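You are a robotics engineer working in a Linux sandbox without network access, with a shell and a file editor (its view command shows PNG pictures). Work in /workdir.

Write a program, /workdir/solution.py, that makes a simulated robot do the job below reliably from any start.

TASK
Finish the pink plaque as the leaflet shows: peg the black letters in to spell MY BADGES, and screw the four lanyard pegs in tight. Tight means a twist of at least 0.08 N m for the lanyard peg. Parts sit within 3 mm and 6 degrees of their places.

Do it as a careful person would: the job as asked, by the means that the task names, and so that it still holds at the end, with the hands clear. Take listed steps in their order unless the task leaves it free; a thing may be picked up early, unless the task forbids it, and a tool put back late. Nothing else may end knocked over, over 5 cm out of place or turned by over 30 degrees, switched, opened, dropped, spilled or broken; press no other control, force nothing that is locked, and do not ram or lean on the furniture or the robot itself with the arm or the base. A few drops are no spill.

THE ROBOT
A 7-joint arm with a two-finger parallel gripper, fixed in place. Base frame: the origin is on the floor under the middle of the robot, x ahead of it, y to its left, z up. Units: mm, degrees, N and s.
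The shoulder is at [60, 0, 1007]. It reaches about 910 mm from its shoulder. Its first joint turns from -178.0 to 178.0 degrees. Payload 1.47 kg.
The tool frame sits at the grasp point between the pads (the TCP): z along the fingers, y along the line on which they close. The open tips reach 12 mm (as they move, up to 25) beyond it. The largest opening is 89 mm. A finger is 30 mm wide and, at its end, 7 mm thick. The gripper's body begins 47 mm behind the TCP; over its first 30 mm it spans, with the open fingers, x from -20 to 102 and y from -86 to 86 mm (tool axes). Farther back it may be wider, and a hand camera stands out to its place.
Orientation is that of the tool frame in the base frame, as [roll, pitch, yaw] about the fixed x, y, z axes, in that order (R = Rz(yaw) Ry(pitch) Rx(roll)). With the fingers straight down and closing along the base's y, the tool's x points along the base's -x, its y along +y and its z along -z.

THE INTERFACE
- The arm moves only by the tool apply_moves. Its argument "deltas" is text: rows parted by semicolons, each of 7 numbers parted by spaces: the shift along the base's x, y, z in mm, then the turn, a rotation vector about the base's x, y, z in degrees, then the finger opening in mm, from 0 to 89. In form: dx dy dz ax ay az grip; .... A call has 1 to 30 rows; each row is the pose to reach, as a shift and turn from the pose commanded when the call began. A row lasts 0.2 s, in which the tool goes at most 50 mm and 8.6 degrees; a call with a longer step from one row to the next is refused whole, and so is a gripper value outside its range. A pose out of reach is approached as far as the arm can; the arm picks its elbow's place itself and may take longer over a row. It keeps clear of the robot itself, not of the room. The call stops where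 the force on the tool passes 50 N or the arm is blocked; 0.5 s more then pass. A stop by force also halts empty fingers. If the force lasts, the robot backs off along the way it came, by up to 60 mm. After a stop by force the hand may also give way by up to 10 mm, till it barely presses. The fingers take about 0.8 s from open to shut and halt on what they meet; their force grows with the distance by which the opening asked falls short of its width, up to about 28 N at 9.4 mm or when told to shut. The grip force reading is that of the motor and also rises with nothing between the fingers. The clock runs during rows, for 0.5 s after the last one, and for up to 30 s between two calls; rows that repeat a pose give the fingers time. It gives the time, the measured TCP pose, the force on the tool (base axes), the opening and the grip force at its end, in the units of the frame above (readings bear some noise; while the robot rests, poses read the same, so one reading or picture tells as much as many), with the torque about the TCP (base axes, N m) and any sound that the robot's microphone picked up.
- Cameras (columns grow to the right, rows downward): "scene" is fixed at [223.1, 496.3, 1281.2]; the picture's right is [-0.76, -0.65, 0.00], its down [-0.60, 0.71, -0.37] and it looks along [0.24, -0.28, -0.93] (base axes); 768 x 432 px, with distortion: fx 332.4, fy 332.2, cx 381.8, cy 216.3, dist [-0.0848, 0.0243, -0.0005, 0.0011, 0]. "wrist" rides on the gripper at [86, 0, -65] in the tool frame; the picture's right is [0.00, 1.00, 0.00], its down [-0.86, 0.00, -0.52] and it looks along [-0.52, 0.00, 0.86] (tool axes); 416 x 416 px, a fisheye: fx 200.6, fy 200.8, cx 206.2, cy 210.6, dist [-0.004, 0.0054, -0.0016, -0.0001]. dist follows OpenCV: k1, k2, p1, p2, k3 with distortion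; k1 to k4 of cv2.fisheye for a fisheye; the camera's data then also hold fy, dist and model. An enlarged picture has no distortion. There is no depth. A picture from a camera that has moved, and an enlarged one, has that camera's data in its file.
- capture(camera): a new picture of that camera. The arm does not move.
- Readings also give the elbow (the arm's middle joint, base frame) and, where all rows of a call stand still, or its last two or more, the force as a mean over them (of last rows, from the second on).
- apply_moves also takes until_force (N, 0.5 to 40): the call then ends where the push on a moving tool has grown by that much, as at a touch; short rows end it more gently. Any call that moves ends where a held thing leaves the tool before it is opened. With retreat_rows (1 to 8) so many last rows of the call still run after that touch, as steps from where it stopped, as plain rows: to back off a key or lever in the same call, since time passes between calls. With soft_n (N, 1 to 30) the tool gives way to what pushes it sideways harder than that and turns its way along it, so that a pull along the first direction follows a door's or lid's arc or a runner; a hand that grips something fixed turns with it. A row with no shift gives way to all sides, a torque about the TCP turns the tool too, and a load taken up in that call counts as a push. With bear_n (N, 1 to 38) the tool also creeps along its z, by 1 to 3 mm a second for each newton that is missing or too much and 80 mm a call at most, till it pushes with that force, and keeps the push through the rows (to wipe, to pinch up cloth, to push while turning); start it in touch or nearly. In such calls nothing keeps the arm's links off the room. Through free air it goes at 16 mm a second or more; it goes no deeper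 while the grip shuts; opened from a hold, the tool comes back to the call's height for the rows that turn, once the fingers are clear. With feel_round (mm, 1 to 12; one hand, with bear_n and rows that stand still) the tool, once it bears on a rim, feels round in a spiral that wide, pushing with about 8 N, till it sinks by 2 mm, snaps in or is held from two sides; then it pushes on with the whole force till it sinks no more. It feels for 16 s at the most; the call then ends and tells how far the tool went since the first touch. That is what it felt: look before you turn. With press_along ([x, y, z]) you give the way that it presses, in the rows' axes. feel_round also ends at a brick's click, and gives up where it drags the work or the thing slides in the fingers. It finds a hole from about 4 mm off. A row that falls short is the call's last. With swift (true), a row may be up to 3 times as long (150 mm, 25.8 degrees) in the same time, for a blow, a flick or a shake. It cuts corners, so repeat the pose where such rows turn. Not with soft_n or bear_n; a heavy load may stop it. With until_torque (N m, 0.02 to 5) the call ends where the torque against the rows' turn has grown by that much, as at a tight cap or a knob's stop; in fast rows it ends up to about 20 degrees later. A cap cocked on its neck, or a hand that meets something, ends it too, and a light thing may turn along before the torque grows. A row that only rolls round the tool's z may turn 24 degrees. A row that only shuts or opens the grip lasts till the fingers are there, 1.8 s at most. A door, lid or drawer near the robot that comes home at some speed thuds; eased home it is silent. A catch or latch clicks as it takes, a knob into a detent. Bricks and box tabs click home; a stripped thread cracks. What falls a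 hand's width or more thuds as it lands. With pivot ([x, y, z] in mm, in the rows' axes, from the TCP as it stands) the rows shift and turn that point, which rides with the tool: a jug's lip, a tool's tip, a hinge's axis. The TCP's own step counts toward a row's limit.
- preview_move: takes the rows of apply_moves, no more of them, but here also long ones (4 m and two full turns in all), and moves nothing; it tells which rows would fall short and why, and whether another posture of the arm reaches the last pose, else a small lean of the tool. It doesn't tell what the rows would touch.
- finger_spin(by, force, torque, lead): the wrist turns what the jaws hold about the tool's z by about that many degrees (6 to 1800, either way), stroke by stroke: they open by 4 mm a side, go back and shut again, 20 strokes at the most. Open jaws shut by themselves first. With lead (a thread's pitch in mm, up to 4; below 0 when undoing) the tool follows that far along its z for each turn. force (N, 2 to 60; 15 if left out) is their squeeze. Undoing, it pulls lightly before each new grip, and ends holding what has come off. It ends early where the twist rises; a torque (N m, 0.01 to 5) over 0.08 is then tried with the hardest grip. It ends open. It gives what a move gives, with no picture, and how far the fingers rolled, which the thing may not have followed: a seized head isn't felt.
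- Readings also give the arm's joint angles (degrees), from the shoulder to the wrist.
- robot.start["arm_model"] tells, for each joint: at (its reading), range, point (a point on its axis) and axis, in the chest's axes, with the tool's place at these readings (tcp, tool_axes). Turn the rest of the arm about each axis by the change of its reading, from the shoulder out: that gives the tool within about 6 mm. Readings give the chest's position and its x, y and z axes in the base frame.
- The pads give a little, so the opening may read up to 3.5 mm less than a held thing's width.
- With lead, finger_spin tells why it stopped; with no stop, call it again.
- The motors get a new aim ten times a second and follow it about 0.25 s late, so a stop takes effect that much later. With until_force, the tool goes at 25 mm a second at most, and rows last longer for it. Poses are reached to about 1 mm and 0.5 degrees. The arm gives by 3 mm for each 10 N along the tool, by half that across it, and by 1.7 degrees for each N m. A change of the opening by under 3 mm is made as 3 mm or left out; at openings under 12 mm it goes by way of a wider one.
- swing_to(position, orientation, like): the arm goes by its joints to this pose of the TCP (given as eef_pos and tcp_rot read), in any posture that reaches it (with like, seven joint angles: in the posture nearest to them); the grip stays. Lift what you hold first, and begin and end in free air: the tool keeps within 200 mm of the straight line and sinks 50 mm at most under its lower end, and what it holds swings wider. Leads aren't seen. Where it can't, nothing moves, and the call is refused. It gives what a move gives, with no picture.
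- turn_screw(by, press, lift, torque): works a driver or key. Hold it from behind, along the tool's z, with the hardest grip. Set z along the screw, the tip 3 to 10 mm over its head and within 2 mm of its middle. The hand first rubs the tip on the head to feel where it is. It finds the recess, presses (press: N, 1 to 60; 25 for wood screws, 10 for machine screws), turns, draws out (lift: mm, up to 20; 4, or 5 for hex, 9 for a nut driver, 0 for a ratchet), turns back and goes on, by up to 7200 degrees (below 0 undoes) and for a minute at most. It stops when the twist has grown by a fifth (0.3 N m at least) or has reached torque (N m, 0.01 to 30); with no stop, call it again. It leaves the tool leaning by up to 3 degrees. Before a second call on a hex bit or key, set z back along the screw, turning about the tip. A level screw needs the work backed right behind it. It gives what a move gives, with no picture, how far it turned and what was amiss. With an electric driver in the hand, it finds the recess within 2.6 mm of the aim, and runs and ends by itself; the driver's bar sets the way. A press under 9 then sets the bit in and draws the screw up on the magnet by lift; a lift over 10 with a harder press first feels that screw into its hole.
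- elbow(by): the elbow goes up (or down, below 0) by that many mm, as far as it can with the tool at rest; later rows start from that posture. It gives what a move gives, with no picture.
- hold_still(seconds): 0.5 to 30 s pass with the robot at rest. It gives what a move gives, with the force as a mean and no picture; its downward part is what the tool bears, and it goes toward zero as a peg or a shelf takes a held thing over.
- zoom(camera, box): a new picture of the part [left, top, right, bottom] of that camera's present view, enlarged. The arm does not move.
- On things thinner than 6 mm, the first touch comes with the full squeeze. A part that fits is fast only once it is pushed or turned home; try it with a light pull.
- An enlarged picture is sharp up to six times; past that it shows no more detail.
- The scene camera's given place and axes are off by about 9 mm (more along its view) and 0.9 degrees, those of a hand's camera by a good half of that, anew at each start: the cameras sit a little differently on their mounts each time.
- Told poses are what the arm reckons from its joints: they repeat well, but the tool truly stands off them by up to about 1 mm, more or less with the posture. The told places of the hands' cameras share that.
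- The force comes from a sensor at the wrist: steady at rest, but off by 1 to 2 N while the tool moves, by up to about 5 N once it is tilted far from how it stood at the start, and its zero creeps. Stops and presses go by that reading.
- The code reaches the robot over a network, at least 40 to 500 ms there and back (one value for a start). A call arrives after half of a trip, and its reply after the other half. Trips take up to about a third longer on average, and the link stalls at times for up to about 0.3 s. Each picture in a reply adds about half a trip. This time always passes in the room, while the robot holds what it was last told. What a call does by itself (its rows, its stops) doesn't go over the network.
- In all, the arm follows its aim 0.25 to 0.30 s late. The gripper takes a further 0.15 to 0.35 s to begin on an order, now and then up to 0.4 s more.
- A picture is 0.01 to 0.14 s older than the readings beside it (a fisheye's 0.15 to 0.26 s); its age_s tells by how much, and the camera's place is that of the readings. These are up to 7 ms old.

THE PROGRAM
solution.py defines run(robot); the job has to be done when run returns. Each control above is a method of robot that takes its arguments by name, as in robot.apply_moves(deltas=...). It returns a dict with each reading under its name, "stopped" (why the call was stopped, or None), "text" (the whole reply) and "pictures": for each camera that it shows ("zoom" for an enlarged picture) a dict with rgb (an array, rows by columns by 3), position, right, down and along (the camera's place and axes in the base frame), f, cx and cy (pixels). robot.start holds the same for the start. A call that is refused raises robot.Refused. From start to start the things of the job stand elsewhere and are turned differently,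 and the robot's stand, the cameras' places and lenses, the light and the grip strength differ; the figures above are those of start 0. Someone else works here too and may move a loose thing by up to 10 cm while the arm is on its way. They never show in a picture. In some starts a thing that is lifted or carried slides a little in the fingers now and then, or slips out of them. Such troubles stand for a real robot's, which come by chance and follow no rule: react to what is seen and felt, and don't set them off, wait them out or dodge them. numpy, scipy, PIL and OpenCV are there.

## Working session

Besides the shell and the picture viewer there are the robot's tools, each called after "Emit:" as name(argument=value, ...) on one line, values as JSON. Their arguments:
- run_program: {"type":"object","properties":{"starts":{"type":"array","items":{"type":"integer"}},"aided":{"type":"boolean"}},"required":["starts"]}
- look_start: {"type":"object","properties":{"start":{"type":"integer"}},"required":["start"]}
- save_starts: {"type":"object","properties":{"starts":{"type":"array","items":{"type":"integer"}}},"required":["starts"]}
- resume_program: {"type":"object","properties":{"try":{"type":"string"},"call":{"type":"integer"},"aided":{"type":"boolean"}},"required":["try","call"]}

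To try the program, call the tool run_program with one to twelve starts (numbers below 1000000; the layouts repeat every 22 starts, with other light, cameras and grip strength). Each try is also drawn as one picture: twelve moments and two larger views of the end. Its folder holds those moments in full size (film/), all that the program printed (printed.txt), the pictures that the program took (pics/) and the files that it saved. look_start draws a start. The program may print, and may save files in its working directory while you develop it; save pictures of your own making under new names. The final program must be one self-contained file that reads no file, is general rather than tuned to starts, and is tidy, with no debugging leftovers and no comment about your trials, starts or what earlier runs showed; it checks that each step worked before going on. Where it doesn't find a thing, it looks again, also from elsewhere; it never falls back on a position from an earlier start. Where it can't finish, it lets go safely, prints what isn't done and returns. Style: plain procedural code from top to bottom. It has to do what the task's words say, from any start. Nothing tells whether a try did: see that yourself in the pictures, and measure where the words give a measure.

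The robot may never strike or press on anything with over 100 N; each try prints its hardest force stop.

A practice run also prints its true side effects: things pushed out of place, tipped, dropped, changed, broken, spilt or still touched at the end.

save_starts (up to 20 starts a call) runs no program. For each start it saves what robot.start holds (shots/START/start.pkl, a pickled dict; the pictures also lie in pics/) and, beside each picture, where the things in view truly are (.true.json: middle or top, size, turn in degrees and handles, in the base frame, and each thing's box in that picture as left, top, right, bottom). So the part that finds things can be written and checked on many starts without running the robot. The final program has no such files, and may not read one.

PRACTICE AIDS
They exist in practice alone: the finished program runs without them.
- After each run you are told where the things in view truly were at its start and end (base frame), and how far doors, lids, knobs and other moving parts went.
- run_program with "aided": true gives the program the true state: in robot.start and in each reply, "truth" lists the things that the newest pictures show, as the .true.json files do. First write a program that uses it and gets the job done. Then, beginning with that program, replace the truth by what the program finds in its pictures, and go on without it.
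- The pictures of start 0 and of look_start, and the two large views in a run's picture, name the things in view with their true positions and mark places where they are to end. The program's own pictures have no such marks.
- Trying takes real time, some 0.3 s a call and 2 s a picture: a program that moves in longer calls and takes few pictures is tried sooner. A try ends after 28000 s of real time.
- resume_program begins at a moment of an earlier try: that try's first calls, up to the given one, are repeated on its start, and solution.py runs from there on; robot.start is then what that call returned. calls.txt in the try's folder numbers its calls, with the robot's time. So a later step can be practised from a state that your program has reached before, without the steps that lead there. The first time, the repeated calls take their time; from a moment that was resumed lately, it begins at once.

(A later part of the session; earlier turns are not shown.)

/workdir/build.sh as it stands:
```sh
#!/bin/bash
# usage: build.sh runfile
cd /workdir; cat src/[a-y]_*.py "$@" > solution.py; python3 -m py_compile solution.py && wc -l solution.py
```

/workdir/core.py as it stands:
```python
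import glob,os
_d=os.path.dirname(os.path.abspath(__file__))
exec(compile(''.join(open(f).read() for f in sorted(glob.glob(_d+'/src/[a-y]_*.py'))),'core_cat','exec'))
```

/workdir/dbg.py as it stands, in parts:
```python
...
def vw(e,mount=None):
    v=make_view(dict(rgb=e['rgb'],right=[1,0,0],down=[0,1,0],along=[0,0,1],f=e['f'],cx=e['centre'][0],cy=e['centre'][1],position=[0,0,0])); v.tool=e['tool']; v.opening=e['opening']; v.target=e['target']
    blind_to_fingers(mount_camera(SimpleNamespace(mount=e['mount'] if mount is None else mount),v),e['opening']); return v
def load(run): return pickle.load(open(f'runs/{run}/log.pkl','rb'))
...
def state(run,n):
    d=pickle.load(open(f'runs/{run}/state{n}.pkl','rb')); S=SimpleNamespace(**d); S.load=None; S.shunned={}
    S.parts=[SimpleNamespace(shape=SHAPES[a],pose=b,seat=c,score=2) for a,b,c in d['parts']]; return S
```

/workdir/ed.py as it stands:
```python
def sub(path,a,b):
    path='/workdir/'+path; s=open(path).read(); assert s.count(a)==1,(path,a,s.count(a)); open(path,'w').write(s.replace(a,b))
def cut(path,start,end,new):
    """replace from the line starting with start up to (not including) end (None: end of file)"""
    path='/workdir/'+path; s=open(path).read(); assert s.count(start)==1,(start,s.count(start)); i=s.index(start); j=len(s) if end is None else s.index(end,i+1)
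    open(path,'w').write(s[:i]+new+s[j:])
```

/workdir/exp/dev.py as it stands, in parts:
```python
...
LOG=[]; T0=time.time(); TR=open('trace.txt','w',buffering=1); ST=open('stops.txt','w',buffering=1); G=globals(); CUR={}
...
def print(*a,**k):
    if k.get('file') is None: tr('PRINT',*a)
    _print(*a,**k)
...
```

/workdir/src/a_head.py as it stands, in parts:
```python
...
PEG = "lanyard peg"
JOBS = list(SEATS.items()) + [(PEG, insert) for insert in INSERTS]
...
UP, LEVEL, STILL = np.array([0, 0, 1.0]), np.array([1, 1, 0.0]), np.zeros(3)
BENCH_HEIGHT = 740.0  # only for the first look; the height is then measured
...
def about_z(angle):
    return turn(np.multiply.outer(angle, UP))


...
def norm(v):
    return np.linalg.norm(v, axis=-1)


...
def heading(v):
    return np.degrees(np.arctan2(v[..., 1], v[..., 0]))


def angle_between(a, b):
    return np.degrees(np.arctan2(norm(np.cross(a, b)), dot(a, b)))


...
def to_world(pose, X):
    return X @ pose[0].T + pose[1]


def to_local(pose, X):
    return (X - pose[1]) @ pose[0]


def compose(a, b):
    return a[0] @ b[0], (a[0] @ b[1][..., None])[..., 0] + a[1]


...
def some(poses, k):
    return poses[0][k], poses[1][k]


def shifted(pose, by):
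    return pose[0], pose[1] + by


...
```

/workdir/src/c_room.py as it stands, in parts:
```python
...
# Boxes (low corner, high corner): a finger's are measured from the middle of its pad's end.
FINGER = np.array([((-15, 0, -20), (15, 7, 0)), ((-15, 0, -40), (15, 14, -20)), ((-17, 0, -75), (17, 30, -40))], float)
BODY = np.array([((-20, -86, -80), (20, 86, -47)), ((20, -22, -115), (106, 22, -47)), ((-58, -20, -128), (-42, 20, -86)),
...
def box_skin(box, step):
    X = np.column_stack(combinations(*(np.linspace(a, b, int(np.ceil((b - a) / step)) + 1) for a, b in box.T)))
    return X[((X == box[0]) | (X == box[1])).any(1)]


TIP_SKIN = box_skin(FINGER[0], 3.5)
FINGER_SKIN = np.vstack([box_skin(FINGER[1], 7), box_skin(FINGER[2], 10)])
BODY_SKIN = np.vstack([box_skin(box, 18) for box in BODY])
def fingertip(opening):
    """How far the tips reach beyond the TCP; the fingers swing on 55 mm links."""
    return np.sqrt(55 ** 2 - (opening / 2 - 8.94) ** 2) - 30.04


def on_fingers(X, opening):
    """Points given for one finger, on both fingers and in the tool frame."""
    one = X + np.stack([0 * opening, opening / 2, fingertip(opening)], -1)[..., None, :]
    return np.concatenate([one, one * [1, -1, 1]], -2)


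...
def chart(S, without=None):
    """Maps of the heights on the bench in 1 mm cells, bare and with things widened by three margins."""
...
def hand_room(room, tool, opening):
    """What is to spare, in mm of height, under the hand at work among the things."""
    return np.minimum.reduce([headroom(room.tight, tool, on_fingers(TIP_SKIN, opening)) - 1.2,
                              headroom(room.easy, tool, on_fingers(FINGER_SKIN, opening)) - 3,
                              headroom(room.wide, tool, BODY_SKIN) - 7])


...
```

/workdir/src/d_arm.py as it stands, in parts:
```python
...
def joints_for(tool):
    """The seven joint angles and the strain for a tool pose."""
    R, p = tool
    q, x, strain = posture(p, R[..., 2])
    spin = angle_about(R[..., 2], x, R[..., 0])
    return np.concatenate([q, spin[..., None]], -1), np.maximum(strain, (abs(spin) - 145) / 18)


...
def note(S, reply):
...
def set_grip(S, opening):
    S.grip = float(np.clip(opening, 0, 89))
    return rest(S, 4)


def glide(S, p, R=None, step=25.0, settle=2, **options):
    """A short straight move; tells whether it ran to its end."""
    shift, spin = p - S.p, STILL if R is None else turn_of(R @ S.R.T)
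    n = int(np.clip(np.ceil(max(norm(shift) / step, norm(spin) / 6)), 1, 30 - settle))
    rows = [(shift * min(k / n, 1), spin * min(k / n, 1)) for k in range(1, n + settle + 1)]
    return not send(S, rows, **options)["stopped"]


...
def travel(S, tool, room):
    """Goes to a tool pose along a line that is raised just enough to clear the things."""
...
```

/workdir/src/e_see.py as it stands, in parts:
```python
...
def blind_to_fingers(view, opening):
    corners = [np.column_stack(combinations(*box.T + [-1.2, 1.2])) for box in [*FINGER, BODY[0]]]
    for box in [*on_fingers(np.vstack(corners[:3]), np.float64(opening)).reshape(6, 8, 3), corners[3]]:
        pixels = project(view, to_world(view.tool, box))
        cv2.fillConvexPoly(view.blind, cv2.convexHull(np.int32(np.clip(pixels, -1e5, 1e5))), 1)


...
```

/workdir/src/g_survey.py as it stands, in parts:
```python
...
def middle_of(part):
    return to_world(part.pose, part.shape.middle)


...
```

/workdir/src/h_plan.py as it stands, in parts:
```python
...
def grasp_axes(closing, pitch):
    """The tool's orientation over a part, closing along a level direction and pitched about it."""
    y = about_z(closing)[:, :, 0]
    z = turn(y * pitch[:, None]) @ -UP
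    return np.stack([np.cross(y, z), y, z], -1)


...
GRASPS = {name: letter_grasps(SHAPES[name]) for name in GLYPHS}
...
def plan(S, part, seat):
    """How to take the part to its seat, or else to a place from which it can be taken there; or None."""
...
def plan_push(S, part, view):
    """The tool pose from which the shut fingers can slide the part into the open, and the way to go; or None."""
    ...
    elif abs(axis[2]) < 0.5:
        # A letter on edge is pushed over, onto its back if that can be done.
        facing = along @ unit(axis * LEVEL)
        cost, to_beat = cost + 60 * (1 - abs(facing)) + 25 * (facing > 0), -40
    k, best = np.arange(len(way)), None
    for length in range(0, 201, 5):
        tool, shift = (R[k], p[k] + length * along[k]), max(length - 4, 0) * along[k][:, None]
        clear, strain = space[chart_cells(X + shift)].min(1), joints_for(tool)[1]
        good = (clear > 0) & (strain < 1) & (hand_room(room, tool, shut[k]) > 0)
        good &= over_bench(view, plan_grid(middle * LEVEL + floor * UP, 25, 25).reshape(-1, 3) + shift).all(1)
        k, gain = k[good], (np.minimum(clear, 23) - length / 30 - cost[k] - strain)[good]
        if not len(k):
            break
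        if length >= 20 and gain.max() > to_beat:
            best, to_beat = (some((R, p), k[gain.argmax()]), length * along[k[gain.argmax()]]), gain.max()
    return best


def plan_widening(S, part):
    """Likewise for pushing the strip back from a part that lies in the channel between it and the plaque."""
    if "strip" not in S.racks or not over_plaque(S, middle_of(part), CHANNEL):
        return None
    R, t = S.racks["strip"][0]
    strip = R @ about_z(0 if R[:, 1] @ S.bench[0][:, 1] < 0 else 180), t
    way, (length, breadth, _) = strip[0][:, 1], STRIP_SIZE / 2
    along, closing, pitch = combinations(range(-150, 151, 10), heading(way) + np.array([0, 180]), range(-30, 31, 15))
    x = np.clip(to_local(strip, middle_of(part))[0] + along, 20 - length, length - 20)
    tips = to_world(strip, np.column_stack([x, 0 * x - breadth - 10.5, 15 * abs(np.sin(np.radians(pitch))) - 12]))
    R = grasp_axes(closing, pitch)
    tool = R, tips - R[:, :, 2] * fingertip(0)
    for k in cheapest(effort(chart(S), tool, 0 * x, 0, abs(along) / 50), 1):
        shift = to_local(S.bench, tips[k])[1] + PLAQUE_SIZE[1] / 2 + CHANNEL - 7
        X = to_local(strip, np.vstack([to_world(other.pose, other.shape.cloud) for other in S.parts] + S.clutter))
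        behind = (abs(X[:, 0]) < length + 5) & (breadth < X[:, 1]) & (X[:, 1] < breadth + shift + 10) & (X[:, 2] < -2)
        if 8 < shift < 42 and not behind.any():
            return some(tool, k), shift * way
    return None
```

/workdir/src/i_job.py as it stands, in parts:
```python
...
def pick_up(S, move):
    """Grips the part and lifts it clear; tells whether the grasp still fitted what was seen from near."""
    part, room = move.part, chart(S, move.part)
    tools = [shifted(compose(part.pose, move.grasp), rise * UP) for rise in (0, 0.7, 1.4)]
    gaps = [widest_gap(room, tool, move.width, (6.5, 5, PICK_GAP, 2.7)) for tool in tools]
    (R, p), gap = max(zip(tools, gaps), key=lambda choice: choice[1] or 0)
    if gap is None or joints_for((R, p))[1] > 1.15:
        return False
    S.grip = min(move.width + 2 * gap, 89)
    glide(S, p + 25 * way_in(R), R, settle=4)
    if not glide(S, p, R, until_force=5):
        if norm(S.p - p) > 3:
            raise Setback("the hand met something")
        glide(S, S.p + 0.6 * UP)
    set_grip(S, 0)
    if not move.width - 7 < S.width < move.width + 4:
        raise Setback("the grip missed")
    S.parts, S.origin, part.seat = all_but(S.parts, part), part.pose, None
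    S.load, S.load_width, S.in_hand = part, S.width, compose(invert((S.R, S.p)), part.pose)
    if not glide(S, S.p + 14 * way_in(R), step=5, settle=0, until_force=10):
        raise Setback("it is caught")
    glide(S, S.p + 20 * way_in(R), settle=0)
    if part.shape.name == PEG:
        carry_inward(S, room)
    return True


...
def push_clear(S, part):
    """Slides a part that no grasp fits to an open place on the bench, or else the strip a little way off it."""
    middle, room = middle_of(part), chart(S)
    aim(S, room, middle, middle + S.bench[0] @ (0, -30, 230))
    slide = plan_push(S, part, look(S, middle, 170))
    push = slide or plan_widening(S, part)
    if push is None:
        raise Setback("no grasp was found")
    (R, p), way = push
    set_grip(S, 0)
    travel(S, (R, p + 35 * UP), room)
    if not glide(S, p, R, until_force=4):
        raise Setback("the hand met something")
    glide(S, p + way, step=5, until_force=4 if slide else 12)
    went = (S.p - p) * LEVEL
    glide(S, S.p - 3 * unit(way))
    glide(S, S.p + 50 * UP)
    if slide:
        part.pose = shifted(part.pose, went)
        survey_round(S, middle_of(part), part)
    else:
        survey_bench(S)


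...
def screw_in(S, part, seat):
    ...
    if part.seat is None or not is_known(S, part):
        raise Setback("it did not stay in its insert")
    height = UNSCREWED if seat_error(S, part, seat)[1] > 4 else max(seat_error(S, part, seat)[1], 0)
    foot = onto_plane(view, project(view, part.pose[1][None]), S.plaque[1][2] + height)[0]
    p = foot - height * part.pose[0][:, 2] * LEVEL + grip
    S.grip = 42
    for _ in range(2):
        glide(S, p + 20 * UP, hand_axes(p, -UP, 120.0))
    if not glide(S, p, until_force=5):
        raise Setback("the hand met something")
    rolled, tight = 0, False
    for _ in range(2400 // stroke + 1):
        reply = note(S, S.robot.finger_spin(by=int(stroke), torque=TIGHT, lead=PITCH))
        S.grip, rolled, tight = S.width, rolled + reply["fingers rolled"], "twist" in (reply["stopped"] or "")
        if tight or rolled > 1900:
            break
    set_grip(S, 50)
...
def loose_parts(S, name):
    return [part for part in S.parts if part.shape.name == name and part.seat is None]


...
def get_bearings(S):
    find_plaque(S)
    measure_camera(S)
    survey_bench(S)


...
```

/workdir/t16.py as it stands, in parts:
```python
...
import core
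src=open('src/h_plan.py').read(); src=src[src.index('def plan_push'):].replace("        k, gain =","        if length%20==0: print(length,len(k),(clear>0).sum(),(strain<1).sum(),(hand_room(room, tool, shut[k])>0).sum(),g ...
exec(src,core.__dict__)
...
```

```bash
cd /workdir; grep -H -A1 "widening" runs/025_start1{36,50,63}/trace.txt | cut -c1-170; cat > exp/probe.py <<'E'


def run(robot):
    S = SimpleNamespace(robot=robot, grip=89.0, mount=np.zeros(6), table=BENCH_HEIGHT, plaque=None, bench=None,
                        leaflet=None, racks={}, parts=[], clutter=[], surveys=0,
                        move=None, load=None, origin=None, shunned={}, setbacks=[0] * len(JOBS), done=set())
    note(S, robot.start)
    get_bearings(S)
    R, t = S.racks["strip"][0]
    strip = R @ about_z(0 if R[:, 1] @ S.bench[0][:, 1] < 0 else 180), t
    way = strip[0][:, 1]; room = chart(S)
    print('strip', t.round(1))
    for quarter, opening, offs in ((0, 0, (18, 15, 13, 11.5, 10.5, 9.5, 8.5, 7.5, 6)), (90, 0, (20, 18, 17, 16, 15, 14)), (0, 20, (24, 22, 20.5, 19, 18))):
        set_grip(S, opening)
        best = None
        for x in np.arange(-200, 201, 10.0):
            for flip in (0, 180):
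                Rr = grasp_axes(np.array([heading(way) + quarter + flip]), np.zeros(1))[0]
                p = to_world(strip, np.array([x, -38 - max(offs) - 1.0, -12.0])) + fingertip(opening) * UP
                c = joints_for((Rr, p))[1] + abs(x) / 1000
                if hand_room(room, (Rr, p), np.float64(opening + 6)) > 0 and (best is None or c < best[0]): best = c, x, Rr
        _, x, Rr = best
        for k, off in enumerate(offs):
            p = to_world(strip, np.array([x, -38.0 - off, -13.0])) + fingertip(opening) * UP
            if k == 0: travel(S, (Rr, p + 20 * UP), room)
            glide(S, p + 18 * UP, Rr); glide(S, p + 18 * UP, Rr); f0 = S.force; t0 = np.array(S.reply['ft_torque'])
            ok = glide(S, p, Rr, step=1.5, until_force=3)
            print(quarter, opening, 'off', off, ok, 'tip height', round(S.p[2] - fingertip(opening) - S.table, 1), 'y', round(-38 - to_local(strip, S.p)[1], 1), 'F', ((S.force - f0) @ strip[0]).round(1), 'T', ((S.reply['ft_torque'] - t0) @ strip[0]).round(3))
            glide(S, S.p + 18 * UP)
        glide(S, S.p + 40 * UP)
E
./build.sh exp/probe.py
```

```text
runs/025_start136/trace.txt:[1546s #148 c615] PUSH widening [2.2, -97.1, 19.7] ([58.2, -102.7, 31.3], [-16.0, -16.0, 0.0])
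runs/025_start136/trace.txt-[1653s #162 c672] SURVEY 14 A*B*D*E*G*M*S*Y*ll*l*l* ['strip', 'block'] True [508.5, 274.1, 758.8]
--
runs/025_start150/trace.txt:[1470s #135 c586] PUSH widening [-30.7, -97.1, 13.0] ([-86.7, -105.5, 31.3], [-13.8, -14.2, 0.0])
runs/025_start150/trace.txt-[1559s #149 c636] SURVEY 14 A*B*D*E*G*M*S*Y*ll*l*l* ['strip', 'block'] True [402.2, 385.3, 759.1]
--
runs/025_start163/trace.txt:[1450s #142 c609] PUSH widening [-59.7, -87.5, 11.9] ([-3.2, -96.8, 31.3], [-19.8, -19.8, 0.0])
runs/025_start163/trace.txt-[1545s #156 c664]    fit l 0.59 d [-0.3, -0.1, 0.0] ang 1.2
1897 solution.py
```

Emit:
run_program(starts=[10], aided=true)

```text
start 10: the program ran to its end; ended at 338 s after 191 calls; force stops 0; side effects: none; picture: runs/026_start10/film.png
truly, at the start (base frame, mm): pink badge plaque middle [565.0, 351.0, 750.0], turned -45.0 degrees; thick letter m middle [351.0, 292.0, 758.0], turned -51.0 degrees; thick letter y middle [422.0, 154.0, 755.0], turned 65.0 degrees; thick letter b middle [130.0, 526.0, 747.0], turned -81.0 degrees; thick letter a middle [538.0, 40.0, 755.0], turned 36.0 degrees; thick letter d middle [462.0, 76.0, 748.0], turned -139.0 degrees; thick letter g middle [113.0, 438.0, 750.0], turned -38.0 degrees; thick letter e middle [336.0, 195.0, 750.0], turned 148.0 degrees; thick letter s middle [270.0, 575.0, 750.0], turned -170.0 degrees; lanyard peg middle [735.0, 76.0, 751.0], turned 158.0 degrees; lanyard peg middle [587.0, -75.0, 751.0], turned -107.0 degrees; lanyard peg middle [555.0, -19.0, 751.0], turned -168.0 degrees; lanyard peg middle [709.0, 32.0, 751.0], turned 159.0 degrees; drying strip middle [377.0, 267.0, 748.0], turned -45.0 degrees; little name plaque middle [181.0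, 641.0, 749.0], turned 39.0 degrees; red gift box right inner wall middle [40.0, 674.0, 741.0], turned to 0.0 degrees (shut 90.0, open 0.0)
truly, at the end (base frame, mm): pink badge plaque middle [565.0, 351.0, 750.0], turned -45.0 degrees; thick letter m middle [350.0, 291.0, 758.0], turned -51.0 degrees; thick letter y middle [421.0, 152.0, 755.0], turned 62.0 degrees; thick letter b middle [130.0, 526.0, 747.0], turned -81.0 degrees; thick letter a middle [536.0, 39.0, 755.0], turned 40.0 degrees; thick letter d middle [462.0, 76.0, 748.0], turned -139.0 degrees; thick letter g middle [113.0, 438.0, 750.0], turned -38.0 degrees; thick letter e middle [336.0, 195.0, 750.0], turned 148.0 degrees; thick letter s middle [270.0, 575.0, 750.0], turned -170.0 degrees; lanyard peg middle [735.0, 76.0, 751.0], turned 158.0 degrees; lanyard peg middle [587.0, -75.0, 751.0], turned -107.0 degrees; lanyard peg middle [555.0, -19.0, 751.0], turned -168.0 degrees; lanyard peg middle [709.0, 32.0, 751.0], turned 159.0 degrees; drying block middle [638.0, 5.0, 748.0], turned -45.0 degrees; drying strip middle [376.0, 266.0, 748.0], turned -45.0 degrees; plaque leaflet middle [738.0, 469.0, 873.0], turned -50.0 degrees
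truly, parts that move: red gift box right inner wall turns from 90 (shut) to 0 (open) degrees: 0 at the start, 0 to 0 on the way, 0 at the end; red gift box right wall top turns from 90 (shut) to 0 (open) degrees: 0 at the start, 0 to 0 on the way, 0 at the end; red gift box right front ear turns from 90 (shut) to 0 (open) degrees: -0 at the start, -0 to -0 on the way, -0 at the end
strip [376.8 267.3 755.5]
0 0 off 18 True tip height 2.5 y 18.3 F [ 0.2 -0.1  0. ] T [0.035 0.007 0.   ]
0 0 off 15 True tip height 2.9 y 15.0 F [-0.2  0.2 -0.2] T [-0.028 -0.028  0.   ]
0 0 off 13 True tip height 3.1 y 13.0 F [-0.1  0.1  0.3] T [-0.042 -0.014  0.   ]
0 0 off 11.5 False tip height 8.5 y 11.6 F [-0.4 -0.1  0.8] T [ 0.035 -0.064  0.01 ]
0 0 off 10.5 False tip height 8.2 y 10.6 F [-0.1  0.3  0.2] T [-0.035 -0.021  0.   ]
0 0 off 9.5 False tip height 8.2 y 9.5 F [0.1 0.4 0.3] T [-0.064  0.035 -0.01 ]
0 0 off 8.5 False tip height 8.3 y 8.9 F [ 0.1 -0.   0.5] T [0.    0.014 0.   ]
0 0 off 7.5 False tip height 8.2 y 7.0 F [-0.1  0.1 -0.1] T [-0.021 -0.021 -0.01 ]
0 0 off 6 False tip height 8.2 y 6.3 F [-0.1 -0.2  0. ] T [ 0.042 -0.014 -0.01 ]
90 0 off 20 True tip height 3.0 y 19.7 F [ 0.   0.  -0.1] T [-0.007  0.007  0.   ]
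90 0 off 18 True tip height 3.4 y 17.6 F [-0.1  0.2  0.2] T [-0.028 -0.014  0.01 ]
90 0 off 17 True tip height 3.6 y 17.1 F [-0.1 -0.1  0.2] T [ 0.028 -0.014  0.01 ]
90 0 off 16 True tip height 3.0 y 16.1 F [-0.2  0.1  0.2] T [-0.007 -0.021  0.   ]
90 0 off 15 True tip height 2.7 y 15.3 F [ 0.2 -0.2  0.2] T [ 0.028  0.057 -0.01 ]
90 0 off 14 True tip height 3.0 y 13.5 F [-0.1 -0.4  0. ] T [ 0.028 -0.     0.01 ]
0 20 off 24 True tip height 2.4 y 22.7 F [ 0.2 -0.2  0. ] T [0.021 0.035 0.   ]
0 20 off 22 True tip height 3.3 y 21.7 F [ 0.3 -0.1 -0.2] T [ 0.     0.042 -0.01 ]
0 20 off 20.5 True tip height 2.2 y 21.2 F [ 0.2 -0.4 -0.1] T [0.014 0.042 0.01 ]
0 20 off 19 False tip height 8.5 y 19.1 F [-0.1  0.1  1.1] T [0.    0.014 0.   ]
0 20 off 18 False tip height 8.5 y 18.2 F [-0.1 -0.2  0.6] T [-0.    -0.014  0.   ]
```

```bash
cd /workdir; export OMP_NUM_THREADS=1 OPENBLAS_NUM_THREADS=1; cat > t30.py <<'E'
"""first-survey states: which parts get a direct move"""
from dbg import *
import core,sys,resource
for run in sys.argv[1:]:
    S=state(run,1); s=''; t=time.time(); c=[]
    for job,(name,seat) in enumerate(JOBS):
        moves=[m for m in (core.plan(S,p,seat) for p in loose_parts(S,name)) if m]
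        if not moves: s+='!'; continue
        m=min(moves,key=lambda m:(not m.final,m.cost)); s+='.' if m.final else 'd'; c.append(m.cost)
        if not m.final:
            m.part.pose=m.target; m2=core.plan(S,m.part,seat)
            if not(m2 and m2.final): s+='?'
        m.part.pose=(S.plaque[0],to_world(S.plaque,seat)); m.part.seat=job
    print(run,s,round(np.mean(c),2),round(time.time()-t),resource.getrusage(0).ru_maxrss//1000,flush=True)
E
(timeout 570 python3 t30.py $(head -11 layouts.txt) > o1.txt &  timeout 570 python3 t30.py $(tail -11 layouts.txt) > o2.txt; wait); cat o1.txt o2.txt > before.txt; cat before.txt
```

```text
019_start44 ...d......dd 3.66 16 197
019_start45 .........ddd 0.87 15 197
019_start46 ...........d 2.12 12 200
020_start69 ....d..d.... 0.43 20 200
019_start48 ..........dd 0.92 12 200
020_start71 ...........d 1.01 14 200
020_start72 ...........d 2.08 13 200
019_start51 ...........d 0.59 13 200
021_start74 ..........dd 1.26 15 200
020_start75 ............ 0.45 12 200
019_start54 ..........dd 0.46 16 200
020_start77 .......d..dd 2.71 18 198
019_start56 ..........dd 0.71 14 198
020_start79 ............ 2.08 10 198
020_start80 ...........d 2.67 11 198
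020_start81 ..........dd 2.99 12 198
020_start82 .........ddd 0.67 13 198
020_start83 ..........dd 1.19 15 198
019_start62 ...........d 2.14 12 200
019_start63 .......d.... 2.38 16 200
020_start86 ...........d 1.33 14 200
018_start43 ..........dd 0.53 15 200
```

```bash
cd /workdir; export OMP_NUM_THREADS=1 OPENBLAS_NUM_THREADS=1; cat > p.py <<'E'
from ed import sub
sub('src/c_room.py','''FINGER = np.array([((-15, 0, -20), (15, 7, 0)), ((-15, 0, -40), (15, 14, -20)), ((-17, 0, -75), (17, 30, -40))], float)''',
'''FINGER = np.array([((-15, 0, -8), (15, 7, 0)), ((-15, 0, -20), (15, 12, -8)),
                   ((-15, 0, -40), (15, 14, -20)), ((-17, 0, -75), (17, 30, -40))], float)''')
sub('src/c_room.py','''TIP_SKIN = box_skin(FINGER[0], 3.5)
FINGER_SKIN = np.vstack([box_skin(FINGER[1], 7), box_skin(FINGER[2], 10)])''','''TIP_SKIN = np.vstack([box_skin(box, 4) for box in FINGER[:2]])
FINGER_SKIN = np.vstack([box_skin(FINGER[2], 7), box_skin(FINGER[3], 10)])''')
sub('src/e_see.py','''    for box in [*on_fingers(np.vstack(corners[:3]), np.float64(opening)).reshape(6, 8, 3), corners[3]]:''',
'''    for box in [*on_fingers(np.vstack(corners[:-1]), np.float64(opening)).reshape(-1, 8, 3), corners[-1]]:''')
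sub('src/h_plan.py','''        good = (clear > 0) & (strain < 1) & (hand_room(room, tool, shut[k]) > 0)
''','''        free = [hand_room(room, some(tool, few), 0.0 * few) > 0 for few in np.array_split(np.arange(len(k)), 20)]
        good = (clear > 0) & (strain < 1) & np.concatenate(free)
''')
sub('src/h_plan.py','15 * abs(np.sin(np.radians(pitch))) - 12]))','15 * abs(np.sin(np.radians(pitch))) - 6]))')
sub('src/i_job.py','''    if not glide(S, p, R, until_force=5):
        if norm''','''    if not glide(S, p, R, step=3, until_force=5):
        if norm''')
sub('src/i_job.py','''    if not glide(S, p, R, until_force=4):''','''    if not glide(S, p, R, step=3, until_force=4):''')
sub('src/i_job.py','''    if not glide(S, p, until_force=5):''','''    if not glide(S, p, step=3, until_force=5):''')
E
python3 p.py; (timeout 570 python3 t30.py $(head -11 layouts.txt) > o1.txt &  timeout 570 python3 t30.py $(tail -11 layouts.txt) > o2.txt; wait); cat o1.txt o2.txt | paste - <(cut -d' ' -f2-3 before.txt)
cat > t31.py <<'E'
from t12 import *
import resource
for run,view in (('025_start132',151),('025_start149',139),('025_start151',122),('025_start136',148),('025_start150',135),('025_start163',142),('025_start147',182),('023_start88',222),('023_start97',265),('023_start109',231)):
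    n=0
    for l in open(f'runs/{run}/trace.txt'):
        if 'SURVEY' in l and int(re.search(r'#(\d+)',l)[1])<=view+(6 if run[:3]=='025' and run[-3:] in('132','149','151') else 0): n+=1
    S=state(run,n); name,seat=JOBS[11]; LOG,_=load(run); v=vw(LOG[view-1]); del LOG
    part=min(loose_parts(S,name),key=lambda p:norm(middle_of(p)-v.target)); t=time.time()
    m=plan(S,part,seat); p=plan_push(S,part,v); r=plan_widening(S,part)
    print(run,to_local(S.bench,middle_of(part)).round(1),'move',m and m.final,'push',p and p[1].round(),'widen',r and (to_local(S.bench,r[0][1]).round(),norm(r[1]).round()),round(time.time()-t),resource.getrusage(0).ru_maxrss//1000,end=' ')
    if r: S.racks['strip']=(shifted(S.racks['strip'][0],r[1]*0.9),S.racks['strip'][1]); m=plan(S,part,seat); print('then',m and (m.final,m.width,round(m.cost,1)),end='')
    print(flush=True)
E
timeout 300 python3 t31.py
```

```text
019_start44 ...d......dd 3.87 16 199	...d......dd 3.66
019_start45 .........ddd 0.87 16 201	.........ddd 0.87
019_start46 ...........d 2.12 12 201	...........d 2.12
020_start69 ....d..d.... 0.43 17 201	....d..d.... 0.43
019_start48 ..........dd 0.92 13 201	..........dd 0.92
020_start71 ...........d 1.01 14 201	...........d 1.01
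020_start72 ...........d 2.08 13 201	...........d 2.08
019_start51 ...........d 0.59 13 201	...........d 0.59
021_start74 ..........dd 1.48 15 201	..........dd 1.26
020_start75 ............ 0.45 12 201	............ 0.45
019_start54 ..........dd 1.93 14 201	..........dd 0.46
020_start77 .......d..dd 2.66 20 198	.......d..dd 2.71
019_start56 ..........dd 0.75 16 198	..........dd 0.71
020_start79 ............ 2.8 9 198	............ 2.08
020_start80 ...........d 2.43 9 198	...........d 2.67
020_start81 ..........dd 3.08 11 198	..........dd 2.99
020_start82 .........ddd 0.67 16 198	.........ddd 0.67
020_start83 ..........dd 1.21 15 198	..........dd 1.19
019_start62 ...........d 2.19 11 198	...........d 2.14
019_start63 ............ 2.59 10 198	.......d.... 2.38
020_start86 ...........d 1.62 14 198	...........d 1.33
018_start43 ..........dd 0.66 15 198	..........dd 0.53
025_start132 [-122.7  -93.6   11.8] move None push None widen (array([-163.,  -98.,   34.]), np.float64(27.0)) 1 296 then (False, np.float64(50.0), np.float64(5.8))
025_start149 [-109.3  -92.8   12. ] move None push None widen (array([-69., -96.,  34.]), np.float64(29.0)) 1 296 then (False, np.float64(50.0), np.float64(4.5))
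025_start151 [-67.3 -90.3  11.7] move None push None widen (array([-107.,  -94.,   34.]), np.float64(31.0)) 1 298 then (False, np.float64(50.0), np.float64(5.7))
025_start136 [  2.2 -97.1  19.7] move False push None widen (array([  58., -103.,   37.]), np.float64(23.0)) 1 298 then (False, np.float64(50.0), np.float64(3.6))
025_start150 [-30.7 -97.1  13. ] move None push None widen (array([   3., -101.,   37.]), np.float64(24.0)) 1 314 then (False, np.float64(50.0), np.float64(4.2))
025_start163 [-59.7 -87.5  11.9] move None push None widen None 1 322 
025_start147 [ 78.  -94.7  11.5] move None push None widen (array([ 119., -103.,   34.]), np.float64(22.0)) 1 322 then (False, np.float64(50.0), np.float64(4.3))
023_start88 [ 96.4 -92.3  11.6] move None push None widen (array([ 30., -95.,  37.]), np.float64(30.0)) 1 322 then (False, np.float64(50.0), np.float64(5.1))
023_start97 [ 73.  -91.9  12.2] move None push None widen (array([119., -95.,  37.]), np.float64(30.0)) 1 322 then (False, np.float64(50.0), np.float64(6.2))
023_start109 [ 93.9 -87.3  11.7] move None push None widen (array([ 54., -96.,  34.]), np.float64(29.0)) 1 322 then (False, np.float64(50.0), np.float64(6.5))
```

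```bash
cd /workdir; export OMP_NUM_THREADS=1 OPENBLAS_NUM_THREADS=1; cat > t32.py <<'E'
from dbg import *
import core,sys
old=np.array([((-15, 0, -20), (15, 7, 0))],float); NEW=core.TIP_SKIN
for run in sys.argv[1:]:
    res=[]
    for skin in (box_skin(old[0],3.5),NEW):
        core.TIP_SKIN=skin; S=state(run,1); out=[]
        for job,(name,seat) in enumerate(JOBS):
            moves=[m for m in (core.plan(S,p,seat) for p in loose_parts(S,name)) if m]
            m=min(moves,key=lambda m:(not m.final,m.cost)); T=compose(m.part.pose,m.grasp); T2=compose(m.target,m.grasp)
            out.append((name[0],m.final,round(m.cost,1),round(m.width),round(angle_between(T[0][:,2],-UP)),round(angle_between(T2[0][:,2],-UP)),round(float(joints_for(T)[1]),2),round(GRASPS[name].cost[m.index],1)))
            m.part.pose=(S.plaque[0],to_world(S.plaque,seat)); m.part.seat=job
        res.append(out)
    for a,b in zip(*res):
        if abs(a[2]-b[2])>1.5: print(run,*a,'->',*b)
E
(timeout 570 python3 t32.py 019_start54 020_start79 019_start44 020_start86 > o1.txt &  timeout 570 python3 t32.py 021_start74 019_start63 020_start80 020_start81 > o2.txt; wait); cat o1.txt o2.txt
cat > t33.py <<'E'
from t12 import *
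import core
run='025_start163'; n=sum('SURVEY' in l and int(re.search(r'#(\d+)',l)[1])<=142 for l in open(f'runs/{run}/trace.txt'))
S=state(run,n); print([(to_local(S.bench,middle_of(p)).round(),p.seat) for p in S.parts if p.shape.name==PEG]); pose,c=S.racks['strip']; print(to_local(S.bench,c@pose[0][:,:2].T+pose[1]).round(),to_local(S.bench,S.plaque[1]))
E
python3 t33.py
```

```text
019_start54 l True 4.5 26 32 50 0.77 1.1 -> l True 12.6 26 19 65 0.0 2.0
019_start54 l True 3.0 26 42 40 0.0 0.9 -> l True 12.6 26 20 65 0.0 2.0
020_start79 l True 3.9 26 37 45 0.12 1.8 -> l True 12.6 26 17 65 0.0 2.0
020_start86 Y True 0.1 52 13 0 0.0 -1.5 -> Y True 3.6 52 6 8 0.09 2.0
021_start74 D True 0.2 55 8 8 0.0 0.2 -> D True 2.9 55 21 8 0.0 1.1
019_start63 S False 0.7 35 2 0 0.29 0.6 -> S True 3.2 55 6 8 0.96 1.3
020_start80 S True 11.3 55 56 56 0.46 5.1 -> S True 7.5 55 48 48 0.64 3.8
[(array([ 173., -222.,   11.]), None), (array([ 379., -195.,   12.]), None), (array([328.,  65.,  12.]), None), (array([-60., -87.,  12.]), None)]
[[ 260. -102.   16.]
 [ 262. -178.   16.]
 [-324. -190.   16.]
 [-326. -114.   16.]] [ 0.29976004  0.44046492 19.09892206]
```

```bash
cd /workdir; cat > t34.py <<'E'
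import glob,re,collections
T=collections.defaultdict(lambda:[0,0]); why=collections.Counter()
for f in sorted(glob.glob('runs/0[12]*/trace.txt')):
    if int(f[5:8])<17: continue
    L=open(f).read().splitlines(); idx=[i for i,l in enumerate(L) if ' MOVE ' in l]+[len(L)]
    for a,b in zip(idx,idx[1:]):
        if 'None' in L[a]: continue
        seg='\n'.join(L[a:b])
        if 'INJECT' in seg: continue
        c=float(re.search(r'cost (-?[\d.]+)',L[a])[1]); key=('peg' if 'lanyard' in L[a] else 'let','final' if 'final' in L[a] else 'det',0 if c<4 else 4 if c<8 else 8)
        bad=re.search(r'Setback in \w+: (.*)',seg)
        if bad and 'not where' in bad[1]: continue
        T[key][0]+=1; T[key][1]+=bool(bad)
        if bad: why[key,bad[1]]+=1
for k in sorted(T): print(k,T[k],{w[1][:22]:n for w,n in why.items() if w[0]==k})
E
python3 t34.py
```

```text
('let', 'det', 0) [23, 0] {}
('let', 'det', 4) [18, 1] {'the hand met something': 1}
('let', 'det', 8) [13, 4] {'it slipped out of the ': 2, 'the grip missed.': 1, 'the arm found no way.': 1}
('let', 'final', 0) [655, 31] {'the hand met something': 7, 'the B was not found.': 2, 'it did not stay in its': 10, 'it would not go into i': 1, 'it slipped out of the ': 9, 'the A was not found.': 1, 'the grip missed.': 1}
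('let', 'final', 4) [16, 4] {'it sits badly in the f': 3, 'it slipped out of the ': 1}
('let', 'final', 8) [5, 0] {}
('peg', 'det', 0) [117, 6] {'the lanyard peg does n': 5, 'it slipped out of the ': 1}
('peg', 'det', 4) [57, 5] {'it slipped out of the ': 5}
('peg', 'det', 8) [8, 5] {'the grip missed.': 4, 'it slipped out of the ': 1}
('peg', 'final', 0) [195, 13] {'it was not found.': 1, 'the B was not found.': 1, 'its place in the finge': 4, 'it sits badly in the f': 3, 'the lanyard peg was no': 2, 'it slipped out of the ': 2}
('peg', 'final', 4) [115, 13] {'the hand met something': 1, 'it did not stay in its': 2, 'it slipped out of the ': 5, 'it would not go into i': 1, 'the lanyard peg was no': 3, 'its place in the finge': 1}
('peg', 'final', 8) [47, 3] {'the lanyard peg was no': 1, 'it slipped out of the ': 1, 'the hand met something': 1}
```

```bash
cd /workdir; ./build.sh exp/dev.py exp/channel.py; cp -r src old/src_027; df -h /workdir | tail -1; free -m | head -2
```

```text
1960 solution.py
/dev/vda        252G   20G   62G  25% /
               total        used        free      shared  buff/cache   available
Mem:            3984         382        3052          13         808        3602
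```

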